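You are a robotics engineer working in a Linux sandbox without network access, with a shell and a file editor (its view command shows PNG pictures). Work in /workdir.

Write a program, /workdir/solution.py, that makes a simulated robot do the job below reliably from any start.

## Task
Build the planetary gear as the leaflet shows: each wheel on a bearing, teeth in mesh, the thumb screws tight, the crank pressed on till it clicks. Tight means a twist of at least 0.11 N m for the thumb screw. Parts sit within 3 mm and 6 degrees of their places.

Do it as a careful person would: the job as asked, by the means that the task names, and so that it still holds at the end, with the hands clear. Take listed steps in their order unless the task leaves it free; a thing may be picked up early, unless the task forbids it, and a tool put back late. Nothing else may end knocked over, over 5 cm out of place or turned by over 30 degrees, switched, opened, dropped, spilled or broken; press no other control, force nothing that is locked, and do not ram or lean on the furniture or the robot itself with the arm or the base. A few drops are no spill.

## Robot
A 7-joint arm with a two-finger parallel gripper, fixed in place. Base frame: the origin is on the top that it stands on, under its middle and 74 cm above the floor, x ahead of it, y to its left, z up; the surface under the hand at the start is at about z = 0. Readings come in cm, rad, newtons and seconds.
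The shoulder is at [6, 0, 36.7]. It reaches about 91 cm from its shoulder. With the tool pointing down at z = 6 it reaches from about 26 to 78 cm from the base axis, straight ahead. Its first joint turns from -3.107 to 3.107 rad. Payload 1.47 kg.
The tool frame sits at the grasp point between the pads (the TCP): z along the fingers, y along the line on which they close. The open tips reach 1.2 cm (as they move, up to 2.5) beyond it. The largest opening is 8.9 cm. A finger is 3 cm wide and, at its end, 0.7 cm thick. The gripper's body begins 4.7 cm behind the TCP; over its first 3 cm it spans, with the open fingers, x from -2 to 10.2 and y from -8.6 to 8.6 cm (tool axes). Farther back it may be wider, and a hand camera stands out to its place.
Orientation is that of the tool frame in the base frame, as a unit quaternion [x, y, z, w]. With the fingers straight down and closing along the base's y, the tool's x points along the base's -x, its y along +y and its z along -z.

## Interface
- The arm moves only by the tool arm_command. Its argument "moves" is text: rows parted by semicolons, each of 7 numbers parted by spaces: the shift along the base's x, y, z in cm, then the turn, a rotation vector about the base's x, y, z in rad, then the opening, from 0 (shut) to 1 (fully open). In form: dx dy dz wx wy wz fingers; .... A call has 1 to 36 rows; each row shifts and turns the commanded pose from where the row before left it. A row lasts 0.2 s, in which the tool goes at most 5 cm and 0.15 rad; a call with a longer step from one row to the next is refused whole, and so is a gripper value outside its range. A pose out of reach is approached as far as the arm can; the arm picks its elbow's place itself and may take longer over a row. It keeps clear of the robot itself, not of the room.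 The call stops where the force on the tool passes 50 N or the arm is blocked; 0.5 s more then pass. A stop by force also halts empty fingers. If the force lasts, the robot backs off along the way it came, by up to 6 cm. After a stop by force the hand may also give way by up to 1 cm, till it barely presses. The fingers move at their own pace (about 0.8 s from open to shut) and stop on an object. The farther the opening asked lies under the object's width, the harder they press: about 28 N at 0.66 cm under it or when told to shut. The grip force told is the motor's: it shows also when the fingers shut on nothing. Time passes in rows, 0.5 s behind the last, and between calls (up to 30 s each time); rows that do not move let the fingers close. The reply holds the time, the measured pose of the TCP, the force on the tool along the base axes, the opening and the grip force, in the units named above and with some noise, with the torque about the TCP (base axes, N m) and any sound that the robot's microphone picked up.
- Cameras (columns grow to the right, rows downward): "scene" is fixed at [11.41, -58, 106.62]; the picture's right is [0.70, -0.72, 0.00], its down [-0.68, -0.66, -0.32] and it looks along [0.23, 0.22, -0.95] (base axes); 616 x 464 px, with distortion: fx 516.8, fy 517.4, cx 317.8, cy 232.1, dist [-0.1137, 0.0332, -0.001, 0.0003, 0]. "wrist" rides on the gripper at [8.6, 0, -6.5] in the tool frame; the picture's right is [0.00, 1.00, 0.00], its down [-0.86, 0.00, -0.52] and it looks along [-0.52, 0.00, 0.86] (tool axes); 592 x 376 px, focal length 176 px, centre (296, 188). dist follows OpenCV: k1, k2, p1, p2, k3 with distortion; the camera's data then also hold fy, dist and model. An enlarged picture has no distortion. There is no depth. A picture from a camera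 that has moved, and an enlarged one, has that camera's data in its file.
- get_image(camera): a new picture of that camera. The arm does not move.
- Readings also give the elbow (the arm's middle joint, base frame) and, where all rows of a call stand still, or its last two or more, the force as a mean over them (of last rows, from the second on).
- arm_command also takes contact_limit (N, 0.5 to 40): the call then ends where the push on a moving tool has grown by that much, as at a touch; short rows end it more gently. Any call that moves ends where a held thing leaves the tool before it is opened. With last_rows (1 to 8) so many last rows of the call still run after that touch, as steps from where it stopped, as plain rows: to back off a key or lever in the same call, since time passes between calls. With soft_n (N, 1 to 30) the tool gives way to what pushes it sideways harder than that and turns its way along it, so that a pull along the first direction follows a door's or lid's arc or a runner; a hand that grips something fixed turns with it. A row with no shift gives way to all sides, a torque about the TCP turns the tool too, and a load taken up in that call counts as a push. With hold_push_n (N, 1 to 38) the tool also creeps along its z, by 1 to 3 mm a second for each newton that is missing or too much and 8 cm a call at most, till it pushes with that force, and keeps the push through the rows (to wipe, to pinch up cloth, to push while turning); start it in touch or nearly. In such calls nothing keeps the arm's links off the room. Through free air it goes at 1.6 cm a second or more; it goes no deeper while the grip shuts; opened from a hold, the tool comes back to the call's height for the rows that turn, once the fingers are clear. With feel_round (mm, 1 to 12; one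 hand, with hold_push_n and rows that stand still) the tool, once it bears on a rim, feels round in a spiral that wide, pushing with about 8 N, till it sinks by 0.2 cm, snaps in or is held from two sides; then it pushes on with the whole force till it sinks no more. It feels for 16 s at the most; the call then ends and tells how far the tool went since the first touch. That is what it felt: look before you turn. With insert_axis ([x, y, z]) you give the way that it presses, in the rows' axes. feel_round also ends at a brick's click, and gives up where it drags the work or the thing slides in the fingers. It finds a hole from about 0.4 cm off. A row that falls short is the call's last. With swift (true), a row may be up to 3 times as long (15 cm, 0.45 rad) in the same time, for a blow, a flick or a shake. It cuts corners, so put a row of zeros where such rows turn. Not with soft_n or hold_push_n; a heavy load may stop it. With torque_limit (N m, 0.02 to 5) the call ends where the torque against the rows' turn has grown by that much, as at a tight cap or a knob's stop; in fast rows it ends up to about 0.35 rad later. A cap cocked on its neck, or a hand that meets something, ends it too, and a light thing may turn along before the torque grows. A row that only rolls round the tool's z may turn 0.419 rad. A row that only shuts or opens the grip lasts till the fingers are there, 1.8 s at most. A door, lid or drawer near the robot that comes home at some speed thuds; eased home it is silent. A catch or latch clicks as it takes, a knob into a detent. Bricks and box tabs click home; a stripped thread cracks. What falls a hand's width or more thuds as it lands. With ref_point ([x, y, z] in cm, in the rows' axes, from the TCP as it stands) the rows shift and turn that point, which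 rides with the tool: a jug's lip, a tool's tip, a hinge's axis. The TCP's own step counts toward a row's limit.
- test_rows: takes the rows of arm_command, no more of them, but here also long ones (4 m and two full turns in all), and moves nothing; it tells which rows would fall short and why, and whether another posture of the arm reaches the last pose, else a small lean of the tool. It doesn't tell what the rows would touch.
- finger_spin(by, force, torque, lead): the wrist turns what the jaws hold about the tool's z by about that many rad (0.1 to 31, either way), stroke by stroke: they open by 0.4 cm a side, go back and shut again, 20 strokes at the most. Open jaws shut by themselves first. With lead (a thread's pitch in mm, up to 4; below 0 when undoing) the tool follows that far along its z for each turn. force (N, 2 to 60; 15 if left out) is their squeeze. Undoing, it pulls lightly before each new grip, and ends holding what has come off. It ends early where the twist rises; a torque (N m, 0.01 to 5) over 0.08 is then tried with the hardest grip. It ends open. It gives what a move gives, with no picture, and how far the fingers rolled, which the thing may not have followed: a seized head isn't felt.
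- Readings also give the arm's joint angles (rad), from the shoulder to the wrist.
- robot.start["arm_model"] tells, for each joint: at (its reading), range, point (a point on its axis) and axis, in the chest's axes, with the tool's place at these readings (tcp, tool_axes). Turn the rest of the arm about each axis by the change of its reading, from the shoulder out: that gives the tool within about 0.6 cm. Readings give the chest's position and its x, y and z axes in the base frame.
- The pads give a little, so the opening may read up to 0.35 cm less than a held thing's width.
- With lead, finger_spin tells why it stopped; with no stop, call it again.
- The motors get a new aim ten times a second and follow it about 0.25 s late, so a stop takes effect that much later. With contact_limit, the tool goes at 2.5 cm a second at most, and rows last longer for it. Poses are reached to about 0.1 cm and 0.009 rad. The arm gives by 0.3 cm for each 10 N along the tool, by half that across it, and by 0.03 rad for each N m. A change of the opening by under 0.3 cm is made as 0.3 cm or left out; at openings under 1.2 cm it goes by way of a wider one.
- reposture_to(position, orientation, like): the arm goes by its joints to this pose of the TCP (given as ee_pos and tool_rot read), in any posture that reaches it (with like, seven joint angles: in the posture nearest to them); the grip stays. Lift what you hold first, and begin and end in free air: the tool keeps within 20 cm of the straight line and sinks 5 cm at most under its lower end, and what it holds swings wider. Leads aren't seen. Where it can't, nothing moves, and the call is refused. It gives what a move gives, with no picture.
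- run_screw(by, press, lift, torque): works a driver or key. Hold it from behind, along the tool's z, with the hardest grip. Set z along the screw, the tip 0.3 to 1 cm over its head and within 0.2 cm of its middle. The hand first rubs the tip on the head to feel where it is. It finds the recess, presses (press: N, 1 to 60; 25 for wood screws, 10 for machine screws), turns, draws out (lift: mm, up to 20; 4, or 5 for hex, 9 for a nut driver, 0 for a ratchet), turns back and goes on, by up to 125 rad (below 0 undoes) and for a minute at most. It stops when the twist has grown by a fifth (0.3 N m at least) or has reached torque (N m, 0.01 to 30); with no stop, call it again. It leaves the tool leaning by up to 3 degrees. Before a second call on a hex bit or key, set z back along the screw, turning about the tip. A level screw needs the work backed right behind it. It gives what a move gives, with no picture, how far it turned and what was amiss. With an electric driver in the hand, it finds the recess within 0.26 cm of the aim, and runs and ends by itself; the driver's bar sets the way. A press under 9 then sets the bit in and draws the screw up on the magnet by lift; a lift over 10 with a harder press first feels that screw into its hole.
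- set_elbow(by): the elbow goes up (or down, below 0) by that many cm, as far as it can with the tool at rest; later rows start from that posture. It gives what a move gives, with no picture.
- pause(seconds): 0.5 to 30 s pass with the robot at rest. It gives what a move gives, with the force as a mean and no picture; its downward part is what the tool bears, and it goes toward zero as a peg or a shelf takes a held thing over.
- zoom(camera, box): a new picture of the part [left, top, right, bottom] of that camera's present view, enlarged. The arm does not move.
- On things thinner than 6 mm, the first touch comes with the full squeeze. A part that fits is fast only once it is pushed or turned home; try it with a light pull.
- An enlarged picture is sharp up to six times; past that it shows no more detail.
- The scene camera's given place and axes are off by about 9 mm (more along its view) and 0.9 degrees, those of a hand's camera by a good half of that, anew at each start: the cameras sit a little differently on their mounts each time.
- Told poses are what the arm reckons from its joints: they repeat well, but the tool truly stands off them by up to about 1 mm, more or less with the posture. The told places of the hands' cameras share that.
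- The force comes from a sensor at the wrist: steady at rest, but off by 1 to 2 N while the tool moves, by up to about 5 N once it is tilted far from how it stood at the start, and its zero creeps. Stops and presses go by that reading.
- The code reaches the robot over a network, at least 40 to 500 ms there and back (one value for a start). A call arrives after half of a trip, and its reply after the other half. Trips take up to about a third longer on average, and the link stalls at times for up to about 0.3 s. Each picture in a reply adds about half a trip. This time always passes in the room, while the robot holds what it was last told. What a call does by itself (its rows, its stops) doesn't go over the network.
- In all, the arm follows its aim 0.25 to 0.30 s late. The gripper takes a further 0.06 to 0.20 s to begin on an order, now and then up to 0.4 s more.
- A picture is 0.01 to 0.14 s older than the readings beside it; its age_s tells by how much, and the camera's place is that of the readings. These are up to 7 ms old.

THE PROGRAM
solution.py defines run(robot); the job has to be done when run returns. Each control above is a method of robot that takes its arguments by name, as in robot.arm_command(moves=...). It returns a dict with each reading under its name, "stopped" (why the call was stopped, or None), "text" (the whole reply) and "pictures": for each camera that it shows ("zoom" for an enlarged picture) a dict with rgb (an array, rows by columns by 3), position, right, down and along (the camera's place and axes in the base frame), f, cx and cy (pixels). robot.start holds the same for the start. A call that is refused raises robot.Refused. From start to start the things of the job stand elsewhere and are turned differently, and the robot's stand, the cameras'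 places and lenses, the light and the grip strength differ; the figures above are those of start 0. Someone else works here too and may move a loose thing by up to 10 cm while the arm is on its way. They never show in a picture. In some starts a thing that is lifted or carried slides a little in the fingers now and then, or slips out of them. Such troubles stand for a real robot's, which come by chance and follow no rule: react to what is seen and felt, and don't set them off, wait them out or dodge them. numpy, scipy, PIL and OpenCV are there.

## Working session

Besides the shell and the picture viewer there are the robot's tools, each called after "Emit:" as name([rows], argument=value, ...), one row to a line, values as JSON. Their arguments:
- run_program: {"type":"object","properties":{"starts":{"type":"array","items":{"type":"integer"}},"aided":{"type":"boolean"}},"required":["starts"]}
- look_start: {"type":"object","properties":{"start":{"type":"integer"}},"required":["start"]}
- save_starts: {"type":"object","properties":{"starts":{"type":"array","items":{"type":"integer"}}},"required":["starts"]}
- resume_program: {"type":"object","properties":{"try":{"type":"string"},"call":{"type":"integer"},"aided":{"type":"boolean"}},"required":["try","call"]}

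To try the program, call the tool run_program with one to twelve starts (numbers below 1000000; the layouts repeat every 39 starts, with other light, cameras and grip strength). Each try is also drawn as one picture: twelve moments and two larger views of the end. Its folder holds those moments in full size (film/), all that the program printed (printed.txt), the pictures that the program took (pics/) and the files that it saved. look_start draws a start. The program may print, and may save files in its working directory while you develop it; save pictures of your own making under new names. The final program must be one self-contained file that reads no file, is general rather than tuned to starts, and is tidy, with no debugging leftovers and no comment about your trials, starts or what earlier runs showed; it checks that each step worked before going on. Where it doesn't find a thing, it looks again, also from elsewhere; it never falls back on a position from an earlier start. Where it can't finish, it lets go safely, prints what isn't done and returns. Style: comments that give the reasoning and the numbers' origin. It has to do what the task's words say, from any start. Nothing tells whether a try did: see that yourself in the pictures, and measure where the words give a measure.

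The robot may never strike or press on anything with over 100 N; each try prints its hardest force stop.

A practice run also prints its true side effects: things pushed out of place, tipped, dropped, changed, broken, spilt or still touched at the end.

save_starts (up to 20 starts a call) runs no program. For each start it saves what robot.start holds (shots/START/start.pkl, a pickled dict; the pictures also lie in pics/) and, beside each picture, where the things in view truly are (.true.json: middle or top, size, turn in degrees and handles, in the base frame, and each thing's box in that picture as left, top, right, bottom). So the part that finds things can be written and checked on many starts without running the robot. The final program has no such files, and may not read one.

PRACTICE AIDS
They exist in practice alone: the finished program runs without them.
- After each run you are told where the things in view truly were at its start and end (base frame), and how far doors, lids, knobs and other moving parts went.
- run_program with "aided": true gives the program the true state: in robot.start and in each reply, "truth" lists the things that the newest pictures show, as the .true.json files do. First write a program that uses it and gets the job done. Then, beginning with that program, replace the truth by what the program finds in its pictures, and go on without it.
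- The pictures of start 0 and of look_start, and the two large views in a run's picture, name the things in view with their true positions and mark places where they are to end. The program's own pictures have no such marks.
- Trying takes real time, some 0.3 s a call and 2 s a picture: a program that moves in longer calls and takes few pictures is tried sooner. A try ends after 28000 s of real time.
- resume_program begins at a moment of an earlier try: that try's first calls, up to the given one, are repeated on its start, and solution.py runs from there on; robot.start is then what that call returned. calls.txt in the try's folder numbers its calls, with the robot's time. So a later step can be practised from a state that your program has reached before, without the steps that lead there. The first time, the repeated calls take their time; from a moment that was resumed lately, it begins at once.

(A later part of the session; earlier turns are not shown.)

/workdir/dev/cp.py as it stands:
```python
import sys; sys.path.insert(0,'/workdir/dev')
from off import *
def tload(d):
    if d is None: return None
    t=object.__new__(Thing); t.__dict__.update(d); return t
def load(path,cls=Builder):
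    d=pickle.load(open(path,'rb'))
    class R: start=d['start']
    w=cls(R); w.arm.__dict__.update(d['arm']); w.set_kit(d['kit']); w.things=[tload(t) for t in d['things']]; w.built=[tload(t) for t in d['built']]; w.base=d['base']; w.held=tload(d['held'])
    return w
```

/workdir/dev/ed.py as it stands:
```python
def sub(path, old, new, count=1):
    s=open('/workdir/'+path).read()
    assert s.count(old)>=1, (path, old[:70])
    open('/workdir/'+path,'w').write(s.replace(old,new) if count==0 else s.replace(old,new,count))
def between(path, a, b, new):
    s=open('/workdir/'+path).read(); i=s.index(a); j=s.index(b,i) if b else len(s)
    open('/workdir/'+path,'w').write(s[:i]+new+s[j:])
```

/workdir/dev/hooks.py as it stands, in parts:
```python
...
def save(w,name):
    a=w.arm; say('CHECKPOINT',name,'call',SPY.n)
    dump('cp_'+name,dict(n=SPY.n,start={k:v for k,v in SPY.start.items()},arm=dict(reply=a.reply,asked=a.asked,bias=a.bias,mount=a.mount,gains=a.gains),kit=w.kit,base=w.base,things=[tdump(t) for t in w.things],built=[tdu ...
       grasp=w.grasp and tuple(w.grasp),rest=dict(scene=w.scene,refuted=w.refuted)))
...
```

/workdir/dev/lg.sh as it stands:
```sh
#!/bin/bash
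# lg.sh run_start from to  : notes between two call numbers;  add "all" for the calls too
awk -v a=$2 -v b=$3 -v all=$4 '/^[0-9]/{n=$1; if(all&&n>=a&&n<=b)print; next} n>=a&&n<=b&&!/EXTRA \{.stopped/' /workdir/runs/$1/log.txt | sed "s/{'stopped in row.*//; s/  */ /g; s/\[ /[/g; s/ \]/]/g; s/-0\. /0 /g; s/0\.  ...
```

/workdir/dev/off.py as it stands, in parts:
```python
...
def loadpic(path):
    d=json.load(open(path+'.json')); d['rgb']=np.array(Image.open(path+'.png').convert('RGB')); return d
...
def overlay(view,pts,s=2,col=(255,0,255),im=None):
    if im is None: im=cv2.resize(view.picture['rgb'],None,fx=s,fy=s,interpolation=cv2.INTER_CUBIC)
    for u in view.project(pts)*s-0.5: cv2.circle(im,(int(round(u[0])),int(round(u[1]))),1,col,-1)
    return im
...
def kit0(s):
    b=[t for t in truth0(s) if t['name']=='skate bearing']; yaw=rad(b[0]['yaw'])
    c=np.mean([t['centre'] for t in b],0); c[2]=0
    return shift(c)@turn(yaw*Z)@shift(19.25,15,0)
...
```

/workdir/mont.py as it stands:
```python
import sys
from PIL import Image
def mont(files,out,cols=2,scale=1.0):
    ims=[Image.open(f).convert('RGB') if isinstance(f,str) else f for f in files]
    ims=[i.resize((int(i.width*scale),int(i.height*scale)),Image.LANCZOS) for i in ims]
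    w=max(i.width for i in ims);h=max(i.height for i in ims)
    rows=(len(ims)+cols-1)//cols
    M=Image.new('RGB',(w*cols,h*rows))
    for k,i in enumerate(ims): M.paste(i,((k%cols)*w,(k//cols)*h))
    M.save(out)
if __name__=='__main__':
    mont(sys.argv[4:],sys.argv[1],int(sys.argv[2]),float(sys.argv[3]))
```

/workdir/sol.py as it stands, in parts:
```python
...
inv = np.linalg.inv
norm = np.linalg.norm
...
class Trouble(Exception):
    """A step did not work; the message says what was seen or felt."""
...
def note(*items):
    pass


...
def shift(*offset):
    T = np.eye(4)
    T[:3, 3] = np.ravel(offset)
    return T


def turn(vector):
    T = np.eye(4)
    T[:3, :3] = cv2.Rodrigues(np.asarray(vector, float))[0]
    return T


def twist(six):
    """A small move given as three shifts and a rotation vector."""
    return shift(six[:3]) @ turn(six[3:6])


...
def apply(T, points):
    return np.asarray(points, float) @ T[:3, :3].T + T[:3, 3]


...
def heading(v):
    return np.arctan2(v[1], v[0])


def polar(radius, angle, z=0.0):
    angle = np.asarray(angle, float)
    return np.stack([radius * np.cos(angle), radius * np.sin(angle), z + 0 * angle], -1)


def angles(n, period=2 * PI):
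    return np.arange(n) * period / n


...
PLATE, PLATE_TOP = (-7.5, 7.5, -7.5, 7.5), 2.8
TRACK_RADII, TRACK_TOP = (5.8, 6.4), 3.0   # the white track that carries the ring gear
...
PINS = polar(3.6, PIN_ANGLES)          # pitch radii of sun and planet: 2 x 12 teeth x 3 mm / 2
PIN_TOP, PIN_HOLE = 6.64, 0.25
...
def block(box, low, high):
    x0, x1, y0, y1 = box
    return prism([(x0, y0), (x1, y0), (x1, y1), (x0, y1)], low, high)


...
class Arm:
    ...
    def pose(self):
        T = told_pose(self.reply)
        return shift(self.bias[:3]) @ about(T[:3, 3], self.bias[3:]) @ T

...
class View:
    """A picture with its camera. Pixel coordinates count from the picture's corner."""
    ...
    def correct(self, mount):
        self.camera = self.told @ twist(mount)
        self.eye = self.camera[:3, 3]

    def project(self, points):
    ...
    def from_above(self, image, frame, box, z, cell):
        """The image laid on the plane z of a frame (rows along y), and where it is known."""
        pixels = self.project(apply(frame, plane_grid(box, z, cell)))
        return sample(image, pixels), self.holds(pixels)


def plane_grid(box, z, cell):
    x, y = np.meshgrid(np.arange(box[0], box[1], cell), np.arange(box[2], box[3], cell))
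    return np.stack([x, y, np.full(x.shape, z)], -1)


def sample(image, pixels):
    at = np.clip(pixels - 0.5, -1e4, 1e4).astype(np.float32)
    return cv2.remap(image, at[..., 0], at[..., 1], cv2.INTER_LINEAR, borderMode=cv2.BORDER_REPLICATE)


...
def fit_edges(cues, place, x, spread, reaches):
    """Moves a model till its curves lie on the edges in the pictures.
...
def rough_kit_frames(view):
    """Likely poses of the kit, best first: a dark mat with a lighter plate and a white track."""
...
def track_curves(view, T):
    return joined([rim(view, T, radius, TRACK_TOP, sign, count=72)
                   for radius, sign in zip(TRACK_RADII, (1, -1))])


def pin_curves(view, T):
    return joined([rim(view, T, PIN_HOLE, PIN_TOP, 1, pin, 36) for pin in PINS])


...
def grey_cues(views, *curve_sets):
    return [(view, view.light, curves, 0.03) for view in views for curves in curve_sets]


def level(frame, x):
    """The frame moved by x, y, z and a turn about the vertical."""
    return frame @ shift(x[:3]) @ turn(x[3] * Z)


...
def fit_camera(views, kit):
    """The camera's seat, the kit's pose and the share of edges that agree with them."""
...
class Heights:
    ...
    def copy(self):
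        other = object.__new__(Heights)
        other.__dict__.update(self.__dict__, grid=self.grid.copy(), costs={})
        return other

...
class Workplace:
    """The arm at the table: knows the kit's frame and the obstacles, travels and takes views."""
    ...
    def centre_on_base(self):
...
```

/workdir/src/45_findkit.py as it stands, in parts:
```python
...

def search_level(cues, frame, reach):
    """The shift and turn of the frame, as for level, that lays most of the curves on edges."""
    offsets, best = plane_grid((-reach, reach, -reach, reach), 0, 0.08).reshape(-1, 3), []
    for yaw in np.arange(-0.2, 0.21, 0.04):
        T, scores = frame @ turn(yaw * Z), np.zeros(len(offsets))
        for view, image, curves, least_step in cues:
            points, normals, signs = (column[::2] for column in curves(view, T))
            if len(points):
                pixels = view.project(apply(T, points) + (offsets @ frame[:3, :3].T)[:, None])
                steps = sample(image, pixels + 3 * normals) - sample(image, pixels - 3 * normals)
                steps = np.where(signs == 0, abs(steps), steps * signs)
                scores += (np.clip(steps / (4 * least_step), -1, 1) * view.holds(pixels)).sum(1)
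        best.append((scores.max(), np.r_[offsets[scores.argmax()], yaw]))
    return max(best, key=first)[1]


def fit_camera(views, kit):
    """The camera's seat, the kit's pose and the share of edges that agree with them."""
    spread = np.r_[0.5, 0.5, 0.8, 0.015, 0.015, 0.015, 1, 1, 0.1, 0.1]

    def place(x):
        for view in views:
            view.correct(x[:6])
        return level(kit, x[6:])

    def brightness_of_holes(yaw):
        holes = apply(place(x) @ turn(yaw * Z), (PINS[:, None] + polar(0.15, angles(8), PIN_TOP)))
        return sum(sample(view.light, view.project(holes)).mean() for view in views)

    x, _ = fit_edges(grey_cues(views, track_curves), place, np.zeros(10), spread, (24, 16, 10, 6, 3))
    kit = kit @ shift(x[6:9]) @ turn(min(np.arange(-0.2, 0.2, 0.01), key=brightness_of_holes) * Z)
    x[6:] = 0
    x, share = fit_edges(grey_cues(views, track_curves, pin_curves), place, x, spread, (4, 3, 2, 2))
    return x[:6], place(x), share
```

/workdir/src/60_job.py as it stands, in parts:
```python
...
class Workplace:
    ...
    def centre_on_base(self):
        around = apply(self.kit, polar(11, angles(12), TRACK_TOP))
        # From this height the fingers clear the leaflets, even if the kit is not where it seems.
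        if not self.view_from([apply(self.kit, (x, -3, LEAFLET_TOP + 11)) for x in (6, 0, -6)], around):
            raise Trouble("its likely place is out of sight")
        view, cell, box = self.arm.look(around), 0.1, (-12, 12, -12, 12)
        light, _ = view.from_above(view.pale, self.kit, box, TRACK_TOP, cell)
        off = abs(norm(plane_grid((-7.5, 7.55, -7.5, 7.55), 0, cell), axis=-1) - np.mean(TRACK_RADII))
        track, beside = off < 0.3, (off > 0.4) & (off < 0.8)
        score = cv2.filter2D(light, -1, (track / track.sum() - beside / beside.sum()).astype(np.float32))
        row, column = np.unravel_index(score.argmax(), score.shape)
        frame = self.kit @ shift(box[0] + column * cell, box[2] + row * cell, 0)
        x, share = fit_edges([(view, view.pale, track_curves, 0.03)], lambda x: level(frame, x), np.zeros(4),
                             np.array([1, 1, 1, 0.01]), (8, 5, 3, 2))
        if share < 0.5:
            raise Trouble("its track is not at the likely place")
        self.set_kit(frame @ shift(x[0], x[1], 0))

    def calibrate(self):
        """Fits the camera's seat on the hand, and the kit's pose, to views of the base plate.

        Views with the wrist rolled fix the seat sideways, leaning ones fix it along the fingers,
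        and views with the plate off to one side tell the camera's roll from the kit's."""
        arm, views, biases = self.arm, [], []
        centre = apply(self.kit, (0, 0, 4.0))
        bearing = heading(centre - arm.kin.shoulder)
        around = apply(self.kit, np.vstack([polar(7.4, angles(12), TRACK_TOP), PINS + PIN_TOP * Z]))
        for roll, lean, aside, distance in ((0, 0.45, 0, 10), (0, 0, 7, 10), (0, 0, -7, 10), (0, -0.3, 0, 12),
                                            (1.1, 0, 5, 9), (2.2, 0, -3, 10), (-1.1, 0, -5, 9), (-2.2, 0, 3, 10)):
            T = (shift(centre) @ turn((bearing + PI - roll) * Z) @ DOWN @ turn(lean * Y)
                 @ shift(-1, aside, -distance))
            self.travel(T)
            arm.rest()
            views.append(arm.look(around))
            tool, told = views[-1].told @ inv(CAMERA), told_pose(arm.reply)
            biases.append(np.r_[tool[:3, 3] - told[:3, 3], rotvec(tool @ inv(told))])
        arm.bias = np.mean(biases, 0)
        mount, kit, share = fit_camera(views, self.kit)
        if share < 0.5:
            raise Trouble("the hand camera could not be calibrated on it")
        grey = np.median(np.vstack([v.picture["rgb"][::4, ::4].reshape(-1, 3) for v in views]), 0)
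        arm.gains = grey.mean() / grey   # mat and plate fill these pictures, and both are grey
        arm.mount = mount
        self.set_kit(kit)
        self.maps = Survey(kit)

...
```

```bash
cd /workdir; cat > dev/t_cal.py <<'E'
import sys,os,re; sys.path.insert(0,'/workdir/dev')
from cp import *
import sol
def calviews(run):
    ns=sorted(int(os.path.basename(f).split('_')[0]) for f in glob.glob(run+'/pics/*_zoom.png'))[:9]
    return [View(loadpic(f'{run}/pics/{n:03d}_zoom')) for n in ns]
if __name__=='__main__':
  for run in ('runs/022_start2','runs/025_start2'):
    V=calviews(run); w=load(run+'/cp_13.pkl'); K0=kit0(2)
    fr=sorted([f for n in('scene','wrist') for f in rough_kit_frames(View(loadpic(f'{run}/pics/000_{n}')))],key=first,reverse=True)[0][1]
    print(run,'rough',(inv(K0)@fr)[:3,3],np.degrees(heading((inv(K0)@fr)[:3,0])))
    kit=shift(w.kit[:3,3]*[1,1,0])@turn(heading(fr[:3,0])*Z)
    m,K,sh=fit_camera(V[1:],kit); print(m,(inv(K0)@K)[:3,3],np.degrees(heading((inv(K0)@K)[:3,0])),sh)
    for i,v in enumerate(V[1:]):
        v.correct(w.arm.mount); pts=apply(w.kit,np.vstack([pin_curves(v,w.kit)[0],track_curves(v,w.kit)[0],block(PLATE,PLATE_TOP,PLATE_TOP)])); Image.fromarray(overlay(v,pts,1)).save(f'v/t{i}.png')
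    yaws=np.arange(-.2,.2,.01)
    print(np.round([sum(sample(v.light,v.project(apply(K0@shift((inv(K0)@K)[:3,3])@turn(a*Z),PINS[:,None]+polar(.15,angles(8),PIN_TOP)))).mean() for v in V[1:]) for a in yaws],1))
E
python3 dev/t_cal.py; python3 mont.py v/a.png 3 0.9 v/t0.png v/t1.png v/t2.png v/t3.png v/t4.png v/t5.png
```

```text
runs/022_start2 rough [-0.087 -0.292  0.   ] -1.7956277467215665e-14
[ 0.476  0.303  0.519 -0.007 -0.007 -0.001] [-0.112  0.016 -0.089] 0.021593387274405802 0.946080878681977
[40.1 40.  39.9 39.9 39.8 39.7 39.7 39.7 39.6 39.  38.  36.9 36.  35.1 34.3 33.3 32.2 30.4 28.6 27.6 27.4 27.7 28.7 30.5 32.1 33.3 34.3 35.  35.7 36.7 37.8 38.7 39.2
 39.4 39.4 39.4 39.5 39.5 39.5 39.6]
runs/025_start2 rough [-0.087 -0.292  0.   ] -1.7956277467215665e-14
[ 0.49   0.343  0.472 -0.007 -0.007 -0.001] [-0.102  0.018 -0.027] -0.05391061298968811 0.927608587119321
[40.  39.9 39.8 39.8 39.7 39.6 39.5 39.5 39.3 38.9 37.9 36.8 35.7 34.9 34.1 33.2 32.  30.5 28.8 27.7 27.4 27.8 28.9 30.6 32.2 33.4 34.3 35.1 35.8 36.7 37.8 38.7 39.1
 39.3 39.4 39.4 39.4 39.4 39.5 39.5]
```

View /workdir/v/a.png

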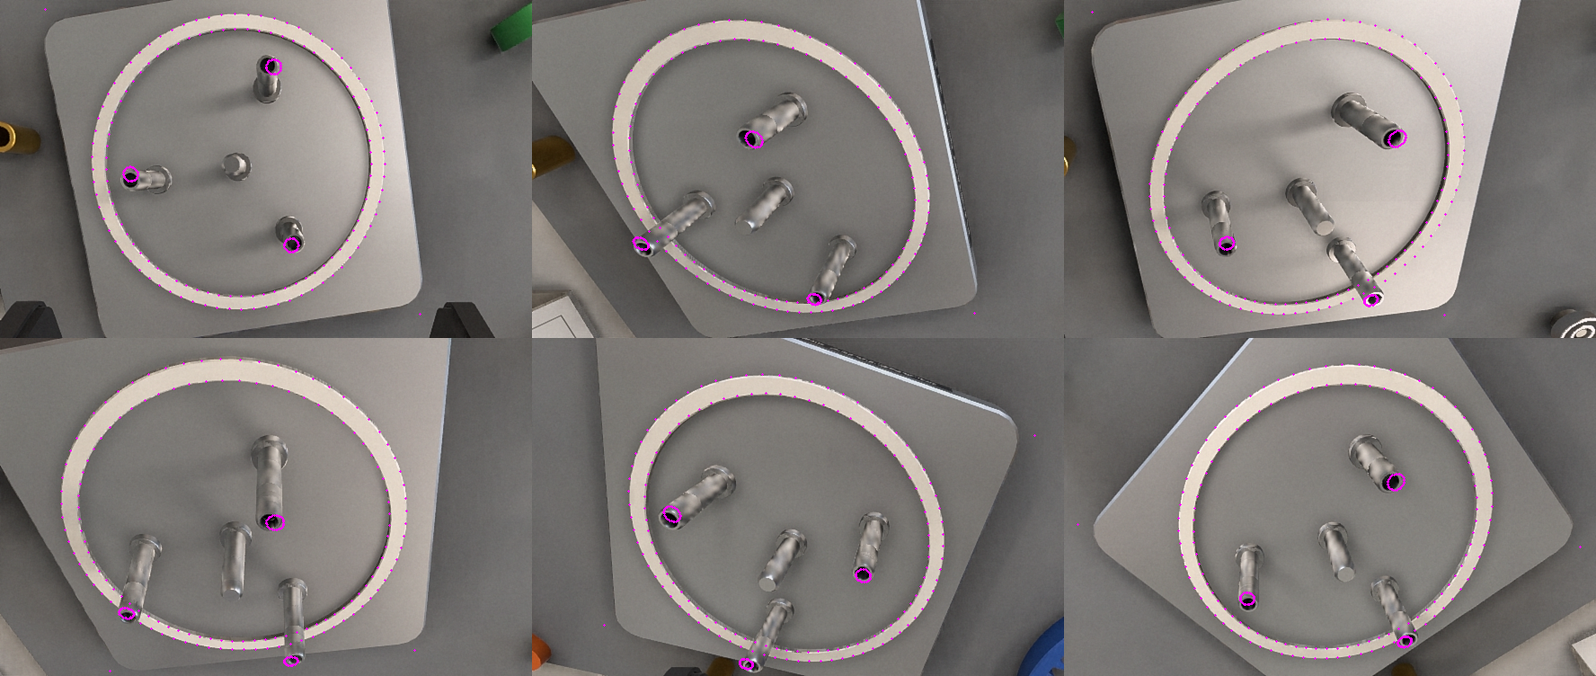

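```bash
cd /workdir; cat > dev/t_x.py <<'E'
import sys,os,re; sys.path.insert(0,'/workdir/dev')
from t_cal import *
def share_of(V,m,K):
    for v in V: v.correct(m)
    return fit_edges(grey_cues(V,track_curves,pin_curves),lambda x:K,np.zeros(1),np.ones(1),(2,))[1]
for run in sorted(glob.glob('runs/02[0125]_start*')):
    cps=sorted(glob.glob(run+'/cp_*.pkl'),key=os.path.getmtime)
    if not cps: continue
    n=int(run.split('start')[1])%39; w=load(cps[0]); V=calviews(run)[1:]; K0=kit0(n)
    K=w.kit; m=w.arm.mount; s0=share_of(V,m,K)
    for v in V: v.told=v.camera if 0 else v.told
    print(run[5:],'run: yaw %.2f share %.2f'%(np.degrees(heading((inv(K0)@K)[:3,0])),s0),m.round(3),flush=True)
E
python3 dev/t_x.py
```

```text
020_start1 run: yaw -0.04 share 0.88 [-0.245  0.043 -0.1    0.002  0.001 -0.002]
020_start11 run: yaw 0.04 share 0.90 [-0.147 -0.248  0.198  0.002  0.003 -0.001]
020_start14 run: yaw 0.08 share 0.92 [-0.116 -0.137  0.046  0.004  0.008 -0.005]
020_start42 run: yaw 0.14 share 0.95 [-0.342 -0.19  -0.688  0.002  0.002 -0.006]
020_start43 run: yaw -0.02 share 0.93 [ 0.267 -0.234 -0.761 -0.01   0.007  0.   ]
020_start47 run: yaw -0.11 share 0.86 [-0.216 -0.446  0.247  0.013  0.007  0.008]
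020_start48 run: yaw -0.04 share 0.89 [-0.017 -0.338 -0.028  0.001 -0.006 -0.008]
020_start49 run: yaw -0.01 share 0.92 [-0.113  0.242  0.152  0.012  0.002 -0.   ]
020_start5 run: yaw -0.10 share 0.91 [ 0.433  0.053  0.511  0.006 -0.01   0.006]
020_start57 run: yaw -0.01 share 0.91 [-0.187 -0.042 -0.583 -0.009  0.004  0.   ]
020_start7 run: yaw -0.03 share 0.94 [ 0.34   0.416  0.742  0.004 -0.004  0.001]
020_start84 run: yaw 0.01 share 0.92 [ 0.329 -0.023  0.871  0.004 -0.001  0.005]
021_start0 run: yaw -0.02 share 0.89 [ 0.1   -0.035 -0.79   0.    -0.003  0.001]
021_start11 run: yaw 0.01 share 0.93 [-0.164 -0.241  0.187  0.002  0.003  0.   ]
021_start12 run: yaw 0.04 share 0.93 [ 0.473 -0.013 -1.211 -0.014 -0.012  0.003]
021_start15 run: yaw 0.05 share 0.95 [-0.264 -0.071 -0.232 -0.013 -0.004  0.003]
021_start16 run: yaw 0.07 share 0.94 [-0.067  0.543  0.192  0.005  0.002 -0.004]
021_start17 run: yaw 0.03 share 0.93 [0.086 0.081 0.158 0.009 0.003 0.003]
021_start18 run: yaw -0.05 share 0.92 [-0.096  0.005  0.274 -0.006  0.01  -0.007]
021_start19 run: yaw 0.06 share 0.94 [ 0.146 -0.152  1.237  0.006  0.002  0.001]
021_start2 run: yaw -0.10 share 0.95 [ 0.5    0.32   0.519 -0.007 -0.008  0.   ]
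021_start6 run: yaw 0.08 share 0.83 [ 0.218 -0.241  0.363  0.003  0.004 -0.011]
021_start8 run: yaw 0.07 share 0.91 [ 0.238  0.444 -0.562  0.001 -0.    -0.007]
021_start9 run: yaw 0.27 share 0.83 [-0.008  0.206 -1.074 -0.003 -0.004  0.01 ]
022_start0 run: yaw -0.04 share 0.88 [ 0.097 -0.028 -0.783  0.    -0.003  0.002]
022_start15 run: yaw 0.00 share 0.95 [-0.272 -0.052 -0.219 -0.012 -0.004  0.005]
022_start17 run: yaw 0.03 share 0.92 [0.095 0.083 0.142 0.009 0.002 0.003]
022_start18 run: yaw -0.07 share 0.92 [-0.097  0.002  0.281 -0.005  0.009 -0.006]
022_start19 run: yaw 0.08 share 0.94 [ 0.132 -0.147  1.214  0.005  0.003  0.001]
022_start2 run: yaw -0.66 share 0.84 [ 0.449  0.382  0.524 -0.004 -0.005 -0.   ]
022_start47 run: yaw -0.14 share 0.84 [-0.212 -0.461  0.247  0.012  0.006  0.01 ]
022_start6 run: yaw 0.01 share 0.83 [ 0.222 -0.255  0.353  0.003  0.003 -0.01 ]
025_start15 run: yaw 0.09 share 0.95 [-0.291 -0.06  -0.26  -0.013 -0.003  0.004]
025_start2 run: yaw -3.04 share 0.71 [ 0.472  0.461  0.485 -0.001 -0.006 -0.   ]
```

```bash
cd /workdir; cat > dev/t_x.py <<'E'
import sys,os,re; sys.path.insert(0,'/workdir/dev')
from t_cal import *
def start_kit(run,V0):
    fr=sorted([f for n in('scene','wrist') for f in rough_kit_frames(View(loadpic(f'{run}/pics/000_{n}')))],key=first,reverse=True)[0][1]
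    class A: 
        def look(s,p): return V0
    class W:
        kit=fr; arm=A()
        def view_from(s,*a): return True
        def set_kit(s,k): s.kit=k
    w=W(); Workplace.centre_on_base(w); return w.kit
def fit2(views, kit, rounds=2):
    spread = np.r_[0.5, 0.5, 0.8, 0.015, 0.015, 0.015, 1, 1, 0.1, 0.1]
    def place(x):
        for view in views: view.correct(x[:6])
        return level(kit, x[6:])
    def brightness_of_holes(yaw):
        holes = apply(place(x) @ turn(yaw * Z), (PINS[:, None] + polar(0.15, angles(8), PIN_TOP)))
        return sum(sample(view.light, view.project(holes)).mean() for view in views)
    x=np.zeros(10); out=[]
    for r in range(rounds):
        x, s1 = fit_edges(grey_cues(views, track_curves), place, x, spread, (24,24,24, 16,16, 10, 6, 3))
        kit = kit @ shift(x[6:9]) @ turn(min(np.arange(-0.2, 0.2, 0.01), key=brightness_of_holes) * Z)
        x[6:] = 0
        x, share = fit_edges(grey_cues(views, track_curves, pin_curves), place, x, spread, (4, 3, 2, 2))
        out.append((x[:6].copy(),place(x),share))
    return out
rng=np.random.default_rng(0)
for run in ('runs/025_start2','runs/022_start2','runs/021_start9','runs/022_start47','runs/022_start6','runs/021_start12'):
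    V=calviews(run); K0=kit0(int(run.split('start')[1])%39); k=start_kit(run,V[0]); print(run,'start',(inv(K0)@k)[:3,3],np.degrees(heading((inv(K0)@k)[:3,0])).round(1))
    for p in range(3):
        kk=k@shift(*(rng.normal(0,.5,2)*(p>0)),0); t0=time.time()
        res=[fit_camera(V[1:],kk)]+fit2(V[1:],kk)
        print('   ',' | '.join('%.2f %.2f %s'%(np.degrees(heading((inv(K0)@K)[:3,0])),s,m[:3].round(2)) for m,K,s in res),round(time.time()-t0),flush=True)
E
python3 dev/t_x.py
```

```text
runs/025_start2 start [ 0.034 -0.843  0.   ] -0.0
    -3.04 0.72 [0.47 0.46 0.49] | -0.13 0.92 [0.49 0.36 0.47] | -0.14 0.92 [0.49 0.36 0.47] 1
    -1.24 0.78 [0.46 0.45 0.48] | -0.06 0.93 [0.49 0.34 0.47] | -0.06 0.93 [0.49 0.34 0.47] 1
    -0.15 0.92 [0.49 0.36 0.47] | -0.06 0.93 [0.49 0.34 0.47] | -0.06 0.93 [0.49 0.34 0.47] 1
runs/022_start2 start [ 0.038 -0.842  0.   ] -0.0
    -0.66 0.83 [0.45 0.38 0.52] | 0.02 0.94 [0.48 0.3  0.52] | 0.02 0.94 [0.48 0.3  0.52] 1
    0.02 0.94 [0.48 0.3  0.52] | 0.02 0.95 [0.48 0.3  0.52] | 0.02 0.95 [0.48 0.3  0.52] 1
    4.39 0.68 [0.45 0.37 0.53] | 0.03 0.94 [0.48 0.31 0.52] | 0.04 0.94 [0.48 0.31 0.52] 1
runs/021_start9 start [-0.116  0.316  0.   ] 0.0
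    0.27 0.83 [-0.01  0.21 -1.07] | 0.28 0.83 [-0.01  0.21 -1.07] | 0.29 0.83 [-0.01  0.21 -1.07] 1
    0.29 0.83 [-0.01  0.21 -1.07] | 0.28 0.83 [-0.01  0.21 -1.07] | 0.29 0.83 [-0.01  0.21 -1.07] 1
    0.29 0.83 [-0.01  0.21 -1.07] | 0.27 0.83 [-0.01  0.21 -1.07] | 0.27 0.83 [-0.01  0.21 -1.07] 1
runs/022_start47 start [-0.094  0.619  0.   ] 0.0
    -0.14 0.83 [-0.21 -0.46  0.25] | -0.12 0.83 [-0.21 -0.46  0.25] | -0.12 0.83 [-0.21 -0.46  0.25] 1
    -0.11 0.83 [-0.21 -0.46  0.25] | -0.12 0.83 [-0.21 -0.46  0.25] | -0.13 0.83 [-0.21 -0.46  0.25] 1
    -0.12 0.84 [-0.21 -0.46  0.25] | -0.12 0.83 [-0.21 -0.46  0.25] | -0.12 0.84 [-0.21 -0.46  0.25] 1
runs/022_start6 start [0.061 0.269 0.   ] 0.0
    0.01 0.83 [ 0.22 -0.25  0.35] | 0.01 0.83 [ 0.22 -0.25  0.35] | 0.01 0.83 [ 0.22 -0.26  0.36] 1
    0.01 0.83 [ 0.22 -0.26  0.35] | 0.01 0.83 [ 0.22 -0.25  0.35] | 0.01 0.83 [ 0.22 -0.26  0.36] 1
    0.02 0.83 [ 0.22 -0.26  0.35] | 0.01 0.83 [ 0.22 -0.25  0.35] | 0.01 0.83 [ 0.22 -0.26  0.36] 1
runs/021_start12 start [-0.381 -0.018  0.   ] -0.0
    0.04 0.93 [ 0.47 -0.01 -1.21] | 0.04 0.93 [ 0.47 -0.01 -1.21] | 0.03 0.93 [ 0.47 -0.01 -1.21] 1
    0.04 0.93 [ 0.47 -0.01 -1.21] | 0.04 0.93 [ 0.47 -0.01 -1.21] | 0.04 0.93 [ 0.47 -0.01 -1.21] 1
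    0.03 0.93 [ 0.47 -0.01 -1.21] | 0.04 0.93 [ 0.47 -0.01 -1.21] | 0.04 0.92 [ 0.47 -0.01 -1.21] 1
```

```bash
cd /workdir; python3 - <<'E'
s=open('dev/t_x.py').read()
s=s[:s.index('rng=np.random')].replace('def fit2(views, kit, rounds=2):','def fit2(views, kit, reaches, rounds=2):').replace('(24,24,24, 16,16, 10, 6, 3)','reaches')
s+='''
rng=np.random.default_rng(1); RS=[(24,24,24,16,16,10,6,3),(36,36,24,24,24,16,16,10,6,3),(48,48,36,36,24,24,16,16,10,6,3)]; bad=np.zeros((len(RS),3),int); N=0
for run in sorted(glob.glob('runs/02[01]_start*')):
    cps=sorted(glob.glob(run+'/cp_*.pkl'),key=os.path.getmtime); w=load(cps[0]); K0=kit0(int(run.split('start')[1])%39)
    V=calviews(run); told=[v.told.copy() for v in V]
    for p in range(3):
        m=rng.normal(0,1,6)*[.55,.55,.9,.012,.012,.012]
        for v,t in zip(V,told): v.told=t@twist(w.arm.mount)@inv(twist(m)); v.correct(np.zeros(6))
        try: k=start_kit(run,V[0])
        except Trouble as e: print(run,m.round(2),e); continue
        N+=1; row=[]
        for i,R in enumerate(RS):
            res=fit2(V[1:],k,R,3); err=[norm((mm-m)[:3])+abs(heading((inv(K0)@K)[:3,0]))*10 for mm,K,s in res]; bad[i]+=np.array(err)>.15; row.append([round(s,2) if e>.15 else 0 for e,(mm,K,s) in zip(err,res)])
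        if np.any(row): print(run[5:],m.round(2),row,flush=True)
print(N,bad)
'''
open('dev/t_x.py','w').write(s)
E
timeout 570 python3 dev/t_x.py
```

```text
020_start1 [ 0.19  0.45  0.3  -0.02  0.01  0.01] [[0, 0, 0], [0, 0, 0], [0, np.float64(0.58), 0]]
020_start1 [-0.3   0.32  0.33  0.    0.    0.01] [[0, 0, 0], [0, 0, 0], [0, np.float64(0.58), 0]]
020_start1 [-0.41 -0.09 -0.43  0.01  0.   -0.  ] [[0, 0, 0], [0, 0, 0], [0, np.float64(0.67), np.float64(0.58)]]
020_start11 [-0.43 -0.14  0.01 -0.    0.02  0.01] [[0, 0, 0], [0, 0, np.float64(0.63)], [0, 0, 0]]
020_start11 [ 1.16 -0.61 -0.34  0.02  0.01  0.01] [[np.float64(0.24), 0, 0], [0, 0, 0], [0, 0, 0]]
020_start48 [ 0.02  0.01 -0.64  0.01 -0.01  0.01] [[0, np.float64(0.75), 0], [0, np.float64(0.75), 0], [0, np.float64(0.69), np.float64(0.76)]]
020_start48 [ 0.84 -0.84 -2.22  0.01  0.03 -0.01] [[np.float64(0.14), np.float64(0.5), 0], [np.float64(0.24), 0, 0], [0, 0, np.float64(0.6)]]
runs/020_start84 [ 0.3  -0.59  1.65  0.02 -0.01  0.  ] its track is not at the likely place
021_start12 [ 0.02 -0.75  0.03 -0.    0.01 -0.01] [[0, 0, 0], [0, 0, 0], [0, 0, np.float64(0.65)]]
runs/021_start15 [-0.34  0.18 -2.21  0.04 -0.01 -0.01] its track is not at the likely place
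021_start15 [ 0.47 -0.02 -1.6   0.01  0.01 -0.01] [[0, 0, 0], [0, 0, 0], [0, 0, np.float64(0.7)]]
021_start15 [-0.15  0.27 -0.82  0.01  0.   -0.01] [[0, 0, 0], [0, 0, 0], [0, 0, np.float64(0.73)]]
021_start17 [-0.35 -0.44 -0.33 -0.   -0.02 -0.  ] [[0, 0, 0], [0, 0, 0], [0, 0, np.float64(0.71)]]
runs/021_start18 [ 0.27  0.88 -2.05  0.   -0.01  0.01] its track is not at the likely place
021_start2 [ 0.37  0.55 -0.66 -0.    0.    0.01] [[0, 0, 0], [0, 0, 0], [0, 0, np.float64(0.62)]]
021_start2 [ 0.39 -0.67  0.41  0.01  0.03 -0.02] [[0, 0, 0], [0, 0, 0], [0, np.float64(0.8), np.float64(0.67)]]
021_start2 [-0.29  0.73 -1.22 -0.01  0.01  0.01] [[0, 0, 0], [0, 0, 0], [0, 0, np.float64(0.79)]]
69 [[ 2  2  0]
 [ 1  1  1]
 [ 0  5 10]]
```

```bash
cd /workdir; python3 - <<'E'
import sys; sys.path.insert(0,'dev')
from ed import *
between('src/45_findkit.py','    x, _ = fit_edges(grey_cues(views, track_curves)',None,'''    x, fits = np.zeros(10), []
    for _ in range(4):   # a fit can stick with one edge of the track taken for the other
        x, _ = fit_edges(grey_cues(views, track_curves), place, x, spread, (24, 24, 24, 16, 16, 10, 6, 3))
        kit = kit @ shift(x[6:9]) @ turn(min(np.arange(-0.2, 0.2, 0.01), key=brightness_of_holes) * Z)
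        x, share = fit_edges(grey_cues(views, track_curves, pin_curves), place, np.r_[x[:6], np.zeros(4)],
                             spread, (4, 3, 2, 2))
        fits.append((share, x[:6], place(x)))
    return max(fits, key=first)


''')
sub('src/45_findkit.py','''"""The camera's seat, the kit's pose and the share of edges that agree with them."""''','''"""The share of edges that agree with the best fit, and its camera's seat and kit's pose."""''')
sub('src/60_job.py','mount, kit, share = fit_camera(views, self.kit)\n        if share < 0.5:','share, mount, kit = fit_camera(views, self.kit)\n        if share < 0.6:')
between('src/60_job.py','        view, cell, box = self.arm.look(around)','    def calibrate(self):','''        view = self.arm.look(around)
        # The camera's told place may be 2 cm off along its view, which changes the track's size.
        kit, share = max((find_track(view, self.kit, z) for z in (0, -1.5, 1.5)), key=second)
        if share < 0.5:
            raise Trouble("its track is not at the likely place")
        self.set_kit(kit)

''')
sub('src/45_findkit.py','def search_level(','''def find_track(view, kit, z):
    """The kit's frame shifted to where the track shows, seemingly about z too high, and the share
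    of edges that agree."""
    cell, box = 0.1, (-12, 12, -12, 12)
    light, _ = view.from_above(view.pale, kit, box, TRACK_TOP + z, cell)
    off = abs(norm(plane_grid((-7.5, 7.55, -7.5, 7.55), 0, cell), axis=-1) - np.mean(TRACK_RADII))
    track, beside = off < 0.3, (off > 0.4) & (off < 0.8)
    score = cv2.filter2D(light, -1, (track / track.sum() - beside / beside.sum()).astype(np.float32))
    row, column = np.unravel_index(score.argmax(), score.shape)
    x, share = fit_edges([(view, view.pale, track_curves, 0.03)], lambda x: level(kit, x),
                         np.array([box[0] + column * cell, box[2] + row * cell, z, 0]),
                         np.array([1, 1, 1, 0.01]), (8, 5, 3, 2))
    return kit @ shift(x[0], x[1], 0), share


def search_level(''')
E
./build.sh; python3 - <<'E'
s=open('dev/t_x.py').read()
s=s[:s.index('def fit2')]
s+='''
rng=np.random.default_rng(2); N=0; worst=0
for run in sorted(glob.glob('runs/02[015]_start*')):
    cps=sorted(glob.glob(run+'/cp_*.pkl'),key=os.path.getmtime); w=load(cps[0]); K0=kit0(int(run.split('start')[1])%39)
    V=calviews(run); told=[v.told.copy() for v in V]
    sh0,m0,K=fit_camera(V[1:],start_kit(run,V[0]))
    for p in range(3):
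        m=rng.normal(0,1,6)*[.55,.55,1.2,.012,.012,.012]
        for v,t in zip(V,told): v.told=t@twist(m0)@inv(twist(m)); v.correct(np.zeros(6))
        try: k=start_kit(run,V[0])
        except Trouble as e: print(run,m.round(2),e); continue
        N+=1; s,mm,K=fit_camera(V[1:],k); err=norm((mm-m)[:3])+abs(heading((inv(K0)@K)[:3,0]))*10
        if err>.12: print(run[5:],m.round(2),round(s,2),round(sh0,2),round(err,2),flush=True)
        else: worst=max(worst,err)
print(N,worst)
'''
open('dev/t_x.py','w').write(s)
E
timeout 570 python3 dev/t_x.py
```

```text
021_start11 [-0.25  0.36 -2.74  0.   -0.01 -0.02] 0.16 0.92 4.11
78 0.0497806081253624
```

```bash
cd /workdir; W=190 dev/lg.sh 025_start2 255 1400 | grep -v "step\|survey 1 \|goal" | cut -c1-150 | head -120
```

```text
# examine 285 screw 0.41 merit 1.0 [0.47 -0.08 2.64] tilt 4.96
# examine 289 screw 0.75 merit 4.35 [-10.17 -15.64 3.69] tilt 177.68
# plan screw direct None
# plan screw grasp toppling ('cost', 3.1, 'open', 3.1, 'z.up', -0.7, 'cam', 0.72)
# fit 295 screw 0.91 [0.06 0.02 0 0 0 -0.]
# picked screw 2.15 [0 0 0.09 -0.01 0.01 0.]
# TROUBLE the fingers closed to 2.1 cm on the screw
# survey 3 [('pla', -8, -22, 0.9), ('pla', -26, -9, 0.8), ('pla', -16, -8, 0.8), ('sun', -30, -23, 1.0), ('cra', 6, -15, 0.9), ('bea', -16, -16, 1.4),
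# examine 335 screw 0.31 merit 1.39 [-16.52 12.28 0.9] tilt 89.9
# survey 2 [('rin', -20, 3, 0.8), ('scr', -21, 12, 1.4)]
# examine 354 screw 0.31 merit 1.36 [-16.42 12.31 0.86] tilt 94.8
# survey 2 [('rin', -20, 3, 0.8), ('scr', -21, 12, 0.3)]
# examine 360 screw 0.22 merit 0.33 [-24.12 11.83 0.99] tilt 64.17
# examine 387 screw 0.33 merit 1.22 [24.42 14.38 0.81] tilt 90.83
# survey 3 [('spa', 24, 8, 0.6), ('spa', 2, 10, 0.7), ('car', 15, 11, 0.8), ('scr', -5, 16, 1.3), ('scr', 25, 14, 0.3)]
# examine 414 screw 0.41 merit 1.3 [-6.35 12.84 0.8] tilt 90.27
# survey 2 [('spa', 2, 10, 0.7), ('rin', -20, 3, 0.8), ('scr', -5, 16, 0.3)]
# examine 425 screw 0.29 merit 0.32 [-8.69 16.31 0.95] tilt 90.0
# examine 431 screw 0.43 merit 0.31 [25.67 13.85 0.77] tilt 0.0
# examine 465 screw 0.4 merit 1.0 [0.42 -0.12 2.76] tilt 5.54
# examine 469 screw 0.73 merit 4.75 [-10.2 -15.65 3.65] tilt 178.08
# plan screw direct None
# plan screw grasp toppling ('cost', 3.1, 'open', 3.1, 'z.up', -0.7, 'cam', 0.72)
# fit 473 screw 0.91 [-0.01 -0.02 0 0 0 -0.]
# picked screw 2.15 [-0.01 0 0 0 0 0.01]
# TROUBLE the fingers closed to 2.1 cm on the screw
# survey 3 [('pla', -8, -22, 0.9), ('pla', -26, -9, 0.8), ('pla', -15, -8, 0.8), ('sun', -30, -23, 1.0), ('cra', 6, -15, 0.9), ('bea', -27, -16, 1.4),
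# examine 517 screw 0.33 merit 1.21 [-25.71 11.7 0.68] tilt 87.59
# survey 2 [('rin', -20, 3, 0.8), ('scr', -24, 12, 0.3)]
# examine 523 screw 0.24 merit 0.3 [-27.31 11.64 0.99] tilt 64.17
# examine 531 screw 0.25 merit 0.3 [20.23 15.39 0.95] tilt 90.0
# examine 565 screw 0.41 merit 1.0 [0.46 -0.09 2.66] tilt 3.9
# examine 569 screw 0.75 merit 4.3 [-10.22 -15.68 3.67] tilt 175.49
# plan screw direct None
# plan screw grasp toppling ('cost', 3.1, 'open', 3.1, 'z.up', -0.7, 'cam', 0.72)
# fit 575 screw 0.91 [0.03 -0.03 0 0 0 -0.01]
# picked screw 2.18 [0 0 -0.02 0 0 -0.]
# TROUBLE the fingers closed to 2.2 cm on the screw
# survey 3 [('pla', -8, -22, 0.9), ('pla', -26, -9, 0.8), ('pla', -16, -8, 0.8), ('sun', -30, -23, 1.0), ('cra', 6, -15, 0.9), ('bea', -27, -16, 1.4),
# examine 600 screw 0.29 merit 0.34 [-19.17 11.68 0.81] tilt 0.0
# examine 645 screw 0.43 merit 1.0 [0.37 -0.15 2.69] tilt 6.0
# examine 649 screw 0.77 merit 4.67 [-10.18 -15.67 3.71] tilt 176.74
# plan screw direct None
# plan screw grasp toppling ('cost', 3.1, 'open', 3.1, 'z.up', -0.7, 'cam', 0.72)
# fit 653 screw 0.9 [-0.01 -0.04 0 0 0 0.01]
# picked screw 2.15 [-0.01 0 0 0.01 0 -0.]
# TROUBLE the fingers closed to 2.1 cm on the screw
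# survey 3 [('pla', -8, -22, 0.9), ('pla', -26, -9, 0.8), ('pla', -15, -8, 0.8), ('sun', -30, -23, 1.0), ('cra', 6, -15, 0.9), ('bea', -27, -16, 1.4),
# examine 717 screw 0.44 merit 1.0 [-0.09 -0.55 2.78] tilt 12.93
# examine 721 screw 0.67 merit 4.5 [-10.2 -15.58 3.41] tilt 180.0
# plan screw direct None
# plan screw grasp toppling None
# plan screw grasp elsewhere ('cost', 1.65, 'open', 3.1, 'z.up', -0.85, 'cam', -0.52)
# fit 725 screw 0.12 [0.06 -0.03 0 0 0 0.]
# TROUBLE the screw is no longer where it was
# FAILED 13 gave up
# examine 732 screw 0.63 merit 1.0 [-21.38 -21.92 0.94] tilt 90.0
# examine 736 bearing 0.98 merit 1.25 [-21.17 -16.13 1.45] tilt 0.0
# examine 741 screw 0.59 merit 1.0 [-26.71 -19.98 2.26] tilt 174.74
# plan screw direct None
# plan screw grasp lying None
# plan screw awkwa lying ('cost', 0.8, 'open', 3.1, 'z.up', -1.0, 'cam', 0.0)
# fit 747 screw 0.51 [-0.52 -0.16 0 0 0 0.]
# TROUBLE before drop the screw is no longer where it was
# survey 2 [('pla', -8, -22, 0.9), ('pla', -26, -9, 0.8), ('pla', -16, -8, 0.8), ('sun', -30, -23, 1.0), ('bea', -10, -16, 1.4), ('bea', -27, -16, 1.4
# examine 758 screw 0.62 merit 1.51 [-21.4 -18.4 0.19] tilt 64.17
# examine 762 bearing 0.98 merit 1.41 [-21.15 -16.13 1.42] tilt 0.0
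# examine 767 screw 0.59 merit 0.45 [-26.87 -20.22 2.27] tilt 174.24
# plan screw direct None
# plan screw grasp lying ('cost', 2.26, 'open', 3.1, 'z.up', -0.79, 'cam', 0.62)
# fit 773 screw 0.36 [0.45 0.28 0 0 0 0.05]
# TROUBLE before drop the screw is no longer where it was
# survey 2 [('pla', -8, -22, 0.9), ('pla', -26, -9, 0.8), ('pla', -15, -8, 0.8), ('sun', -30, -23, 1.0), ('bea', -27, -16, 1.4), ('bea', -10, -15, 1.3
# examine 804 screw 0.56 merit 1.42 [-27.52 -20.06 0.8] tilt 72.47
# survey 2 [('pla', -8, -22, 0.9), ('pla', -26, -9, 0.8), ('pla', -15, -8, 0.8), ('sun', -30, -23, 1.0), ('bea', -27, -16, 1.4), ('bea', -10, -16, 1.3
# examine 827 screw 0.44 merit 1.0 [6.25 -19.58 0.32] tilt 65.76
# survey 2 [('cra', 6, -15, 0.9), ('scr', 26, -7, 2.1), ('scr', 26, -11, 1.9), ('scr', 21, -11, 1.6), ('scr', 25, -5, 1.5), ('scr', 6, -19, 0.3), ('sc
# examine 835 screw 0.88 merit 2.14 [24.3 -7.33 1.76] tilt 90.0
# examine 839 screw 0.89 merit 1.48 [24.31 -7.32 1.75] tilt 90.0
# examine 843 screw 0.56 merit 1.92 [25.62 -11.65 3.26] tilt 180.0
# plan screw direct None
# plan screw grasp lying None
# plan screw awkwa lying None
# examine 847 screw 0.6 merit 1.56 [20.65 -11.92 3.29] tilt 180.0
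# examine 852 spacer 0.94 merit 0.69 [32.38 -8.47 0.08] tilt 0.0
# examine 858 screw 0.92 merit 1.0 [29.9 -10.91 1.62] tilt 87.5
# examine 862 screw 0.56 merit 1.23 [15.64 -12.18 3.27] tilt 180.0
# plan screw direct None
# plan screw grasp lying None
# plan screw awkwa lying None
# examine 866 screw 0.91 merit 1.0 [29.9 -10.89 1.52] tilt 89.53
# plan screw direct None
# plan screw grasp lying ('cost', 2.12, 'open', 3.1, 'z.up', -0.87, 'cam', 0.5)
# fit 870 screw 0.88 [-0.02 0.08 0 0 0 0.03]
# picked screw 1.81 [0.11 0 0.05 0 -0.01 0.]
# fit 877 screw 0.93 [0.26 0 -0.32 0 0.08 -0.02]
# fit 877 screw 0.76 [0.04 -0.02 0.04 0 0 -0.03]
# examine 886 screw 0.9 merit 1.0 [24.33 -7.31 1.75] tilt 90.0
# plan screw direct None
# plan screw grasp lying ('cost', 2.12, 'open', 3.1, 'z.up', -0.87, 'cam', 0.5)
# fit 892 screw 0.9 [-0.04 0.04 0 0 0 -0.]
# TROUBLE before drop the fingers met something above the screw
# survey 4 [('spa', 32, -8, 0.8), ('spa', 24, 8, 0.6), ('car', 15, 11, 0.8), ('scr', 19, 2, 2.4), ('scr', 26, -7, 2.2), ('scr', 26, -11, 0.5), ('scr',
# DROP 14 screw (-5.5, 5.5, 2.8) now [11.11 1.84 2.14]
# survey 2 [('spa', 24, 8, 0.6), ('spa', 2, 10, 0.7), ('car', 15, 11, 0.8)]
# CHECKPOINT 14 call 918
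# examine 931 screw 0.55 merit 0.48 [25.62 -11.66 3.26] tilt 180.0
# examine 935 screw 0.55 merit 0.4 [20.65 -11.91 3.28] tilt 180.0
# examine 939 screw 0.55 merit 0.31 [15.65 -12.16 3.27] tilt 180.0
# examine 956 screw 0.43 merit 0.36 [-21.32 -18.51 0.21] tilt 64.17
# examine 988 screw 0.39 merit 1.0 [-0.19 -0.5 2.2] tilt 21.72
# examine 1007 screw 0.34 merit 2.64 [16.67 -11.16 1.15] tilt 87.54
# examine 1028 screw 0.34 merit 3.34 [21.79 -10.9 1.15] tilt 87.92
# examine 1047 screw 0.44 merit 4.06 [23.64 -10.93 0.8] tilt 69.1
# examine 1051 screw 0.75 merit 4.41 [-10.18 -15.57 3.65] tilt 178.51
# plan screw direct None
# plan screw grasp toppling ('cost', 3.1, 'open', 3.1, 'z.up', -0.7, 'cam', 0.72)
# fit 1057 screw 0.92 [0.05 -0.01 0 0 0 -0.]
# picked screw 2.18 [-0.05 0 -0.06 0 0 0.]
# TROUBLE the fingers closed to 2.2 cm on the screw
```

```bash
cd /workdir; ls runs/025_start15 | grep -v "pkl\|jpg"; head -c 1800 runs/025_start15/calls.txt; echo; cat build.sh; grep -c "note(" src/*.py; awk 'length>120' sol.py | wc -l; awk 'length>120' sol.py
```

```text
calls.txt
film
film.png
log.txt
pics
printed.txt
solution.py
1 4.2 s arm_command
2 4.5 s zoom
3 8.2 s arm_command
4 9.4 s arm_command
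5 9.8 s zoom
6 12.1 s arm_command
7 13.4 s arm_command
8 13.7 s zoom
9 15.5 s arm_command
10 16.8 s arm_command
11 17.0 s zoom
12 19.0 s arm_command
13 20.4 s arm_command
14 20.6 s zoom
15 23.6 s arm_command
16 24.8 s arm_command
17 25.2 s zoom
18 28.2 s arm_command
19 29.4 s arm_command
20 29.7 s zoom
21 34.4 s reposture_to
22 35.9 s arm_command
23 37.1 s arm_command
24 37.4 s zoom
25 40.0 s arm_command
26 41.4 s arm_command
27 41.7 s zoom
28 45.0 s arm_command
29 45.4 s zoom
30 49.7 s arm_command
31 49.9 s zoom
32 53.0 s arm_command
33 53.4 s zoom
34 55.8 s arm_command
35 56.1 s zoom
36 58.4 s arm_command
37 58.6 s zoom
38 61.9 s arm_command
39 62.2 s zoom
40 65.1 s arm_command
41 65.4 s zoom
42 67.9 s arm_command
43 68.2 s zoom
44 72.8 s reposture_to
45 74.1 s arm_command
46 74.4 s zoom
47 82.4 s reposture_to
48 85.7 s arm_command
49 86.0 s zoom
50 87.9 s arm_command
51 88.2 s zoom
52 104.2 s arm_command
53 108.4 s arm_command
54 111.9 s arm_command
55 112.2 s zoom
56 113.5 s arm_command
57 115.3 s arm_command
58 117.4 s arm_command
59 118.8 s arm_command
60 125.0 s arm_command
61 128.4 s arm_command
62 128.7 s zoom
63 130.1 s arm_command
64 132.2 s arm_command
65 133.4 s arm_command
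66 134.9 s arm_command
67 136.5 s arm_command
68 139.6 s arm_command
69 139.9 s zoom
70 141.3 s arm_command
71 141.6 s zoom
72 145.4 s arm_command
73 146.9 s arm_command
74 148.4 s arm_command
75 148.7 s zoom
76 149.9 s arm_command
77 152.6 s arm_command
78 153.6 s arm_command
79 155.6 s arm_command
80 157.1 s arm_command
81 160.6 s arm_command
82 164.5 s arm_command
83 164.8 s zoom
84 166.1 s arm_command
85 168.3 s arm_command
86 169.9 s arm_command
87 171.4 s arm_command
88 173.1 s arm_command
89 176.2 s arm_comma
#!/bin/bash
# usage: build.sh [dev files...]   (concatenates the sources; dev files are appended)
cd /workdir; cat src/*.py > sol.py; cat sol.py "$@" > solution.py; python3 -m py_compile solution.py
src/10_head.py:1
src/20_kit.py:0
src/30_arm.py:0
src/40_view.py:0
src/45_findkit.py:0
src/46_survey.py:0
src/47_measure.py:0
src/50_map.py:0
src/55_grasps.py:0
src/60_job.py:2
src/70_handle.py:3
src/72_fetch.py:4
src/75_fit.py:9
src/80_build.py:6
src/90_run.py:0
20
            line = cv2.line(np.zeros((2 * half + 1,) * 2, np.float32), (0, int(half - rise)), (2 * half, int(half + rise)), 1)
    floors = {0.0: not inside(MAT, at, -margin), MAT_TOP: inside(MAT, at, margin), PLATE_TOP: inside(PLATE, at, margin + 1)}
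    mask = cv2.morphologyEx(cv2.morphologyEx(mask, cv2.MORPH_CLOSE, disc(0.08 * scale)), cv2.MORPH_OPEN, disc(0.09 * scale))
        T = shift(*near[:2], floor + 1.1 * np.sin(tilt) + 0.35 * np.cos(tilt)) @ turn(polar(tilt, a)) @ shift(0, 0, -0.35)
            light = sample(view.light, view.project(apply(T, marks + 0.7 * (facing(view, T) > 0) * Z) + offsets[:, None]))
        offsets = np.vstack([plane_grid((-0.6, 0.61, -0.6, 0.61), z, 0.2).reshape(-1, 3) for z in np.arange(-0.6, 0.61, 0.2)])
        found.append(Grasp(pose, width, up, 0.2 * order + abs(abs(lean) - 0.85 * fitting) + 0.5 * fitting + 4 * spare, fitting))
            self.travel(shift(arm.kin.shoulder + polar(42, bearing + aside, 8)) @ turn((bearing + aside + PI) * Z) @ DOWN)
        near = thing.middle if thing.measured else np.r_[thing.middle[:2], floors_near(self.kit, thing.middle, 0).max() + 0.8]
                cost += 2 * sum(norm((T - tried)[:3, 3]) < 1 and norm(rotvec(T @ inv(tried))) < 0.3 for tried in self.failed)
        gaps = [(min(map(other.distance, points[cv2.convexHull(points[:, :2].astype(np.float32), returnPoints=False).ravel()])), other)
            good = (g for g in grasps if self.best_goal(inv(g.pose), g.width, goals_for(g), heights, np.inf)[0] < np.inf)
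            steep = fitting(grasps) if kind == "screw" else leading_to(toppling if kind in ONTO_ITS_END else standing, grasps)
        for grasps, goals_for in itertools.product((grasps_of, awkward_grasps), self.ways_to_move(thing, heights, seats)):
        view = self.arm.look(apply(self.base, np.vstack([polar(6.8, angles(12), TRACK_TOP), PINS + PIN_TOP * Z, [SUN_TOP * Z]])))
            return fit_edges(cues, lambda x: level(self.base, x), start, np.array([0.2, 0.2, 0.1, 0.01]), (8, 5, 3, 2, 2))
        poses = [shift(step)] + [shift(step + polar(radius, a)) @ about(axis, twist_by * np.sin(a) * Z) for a in angles(8)]
            return shift(tips + tip_reach(opening) * Z) @ turn((heading(arm.kin.shoulder - tips) + roll) * Z) @ turn(PI * X)
        roll = min(PI + angles(24), key=lambda a: self.strain(shift(0, 0, 0.2) @ tool(a), (opening,), heights) + 2 * abs(np.sin(a)))
        if norm(hover[:3, 3] - arm.position) < 2 and abs(arm.joints - arm.kin.inverse(hover)).max() < 1.7 and part.kind != "crank":
```

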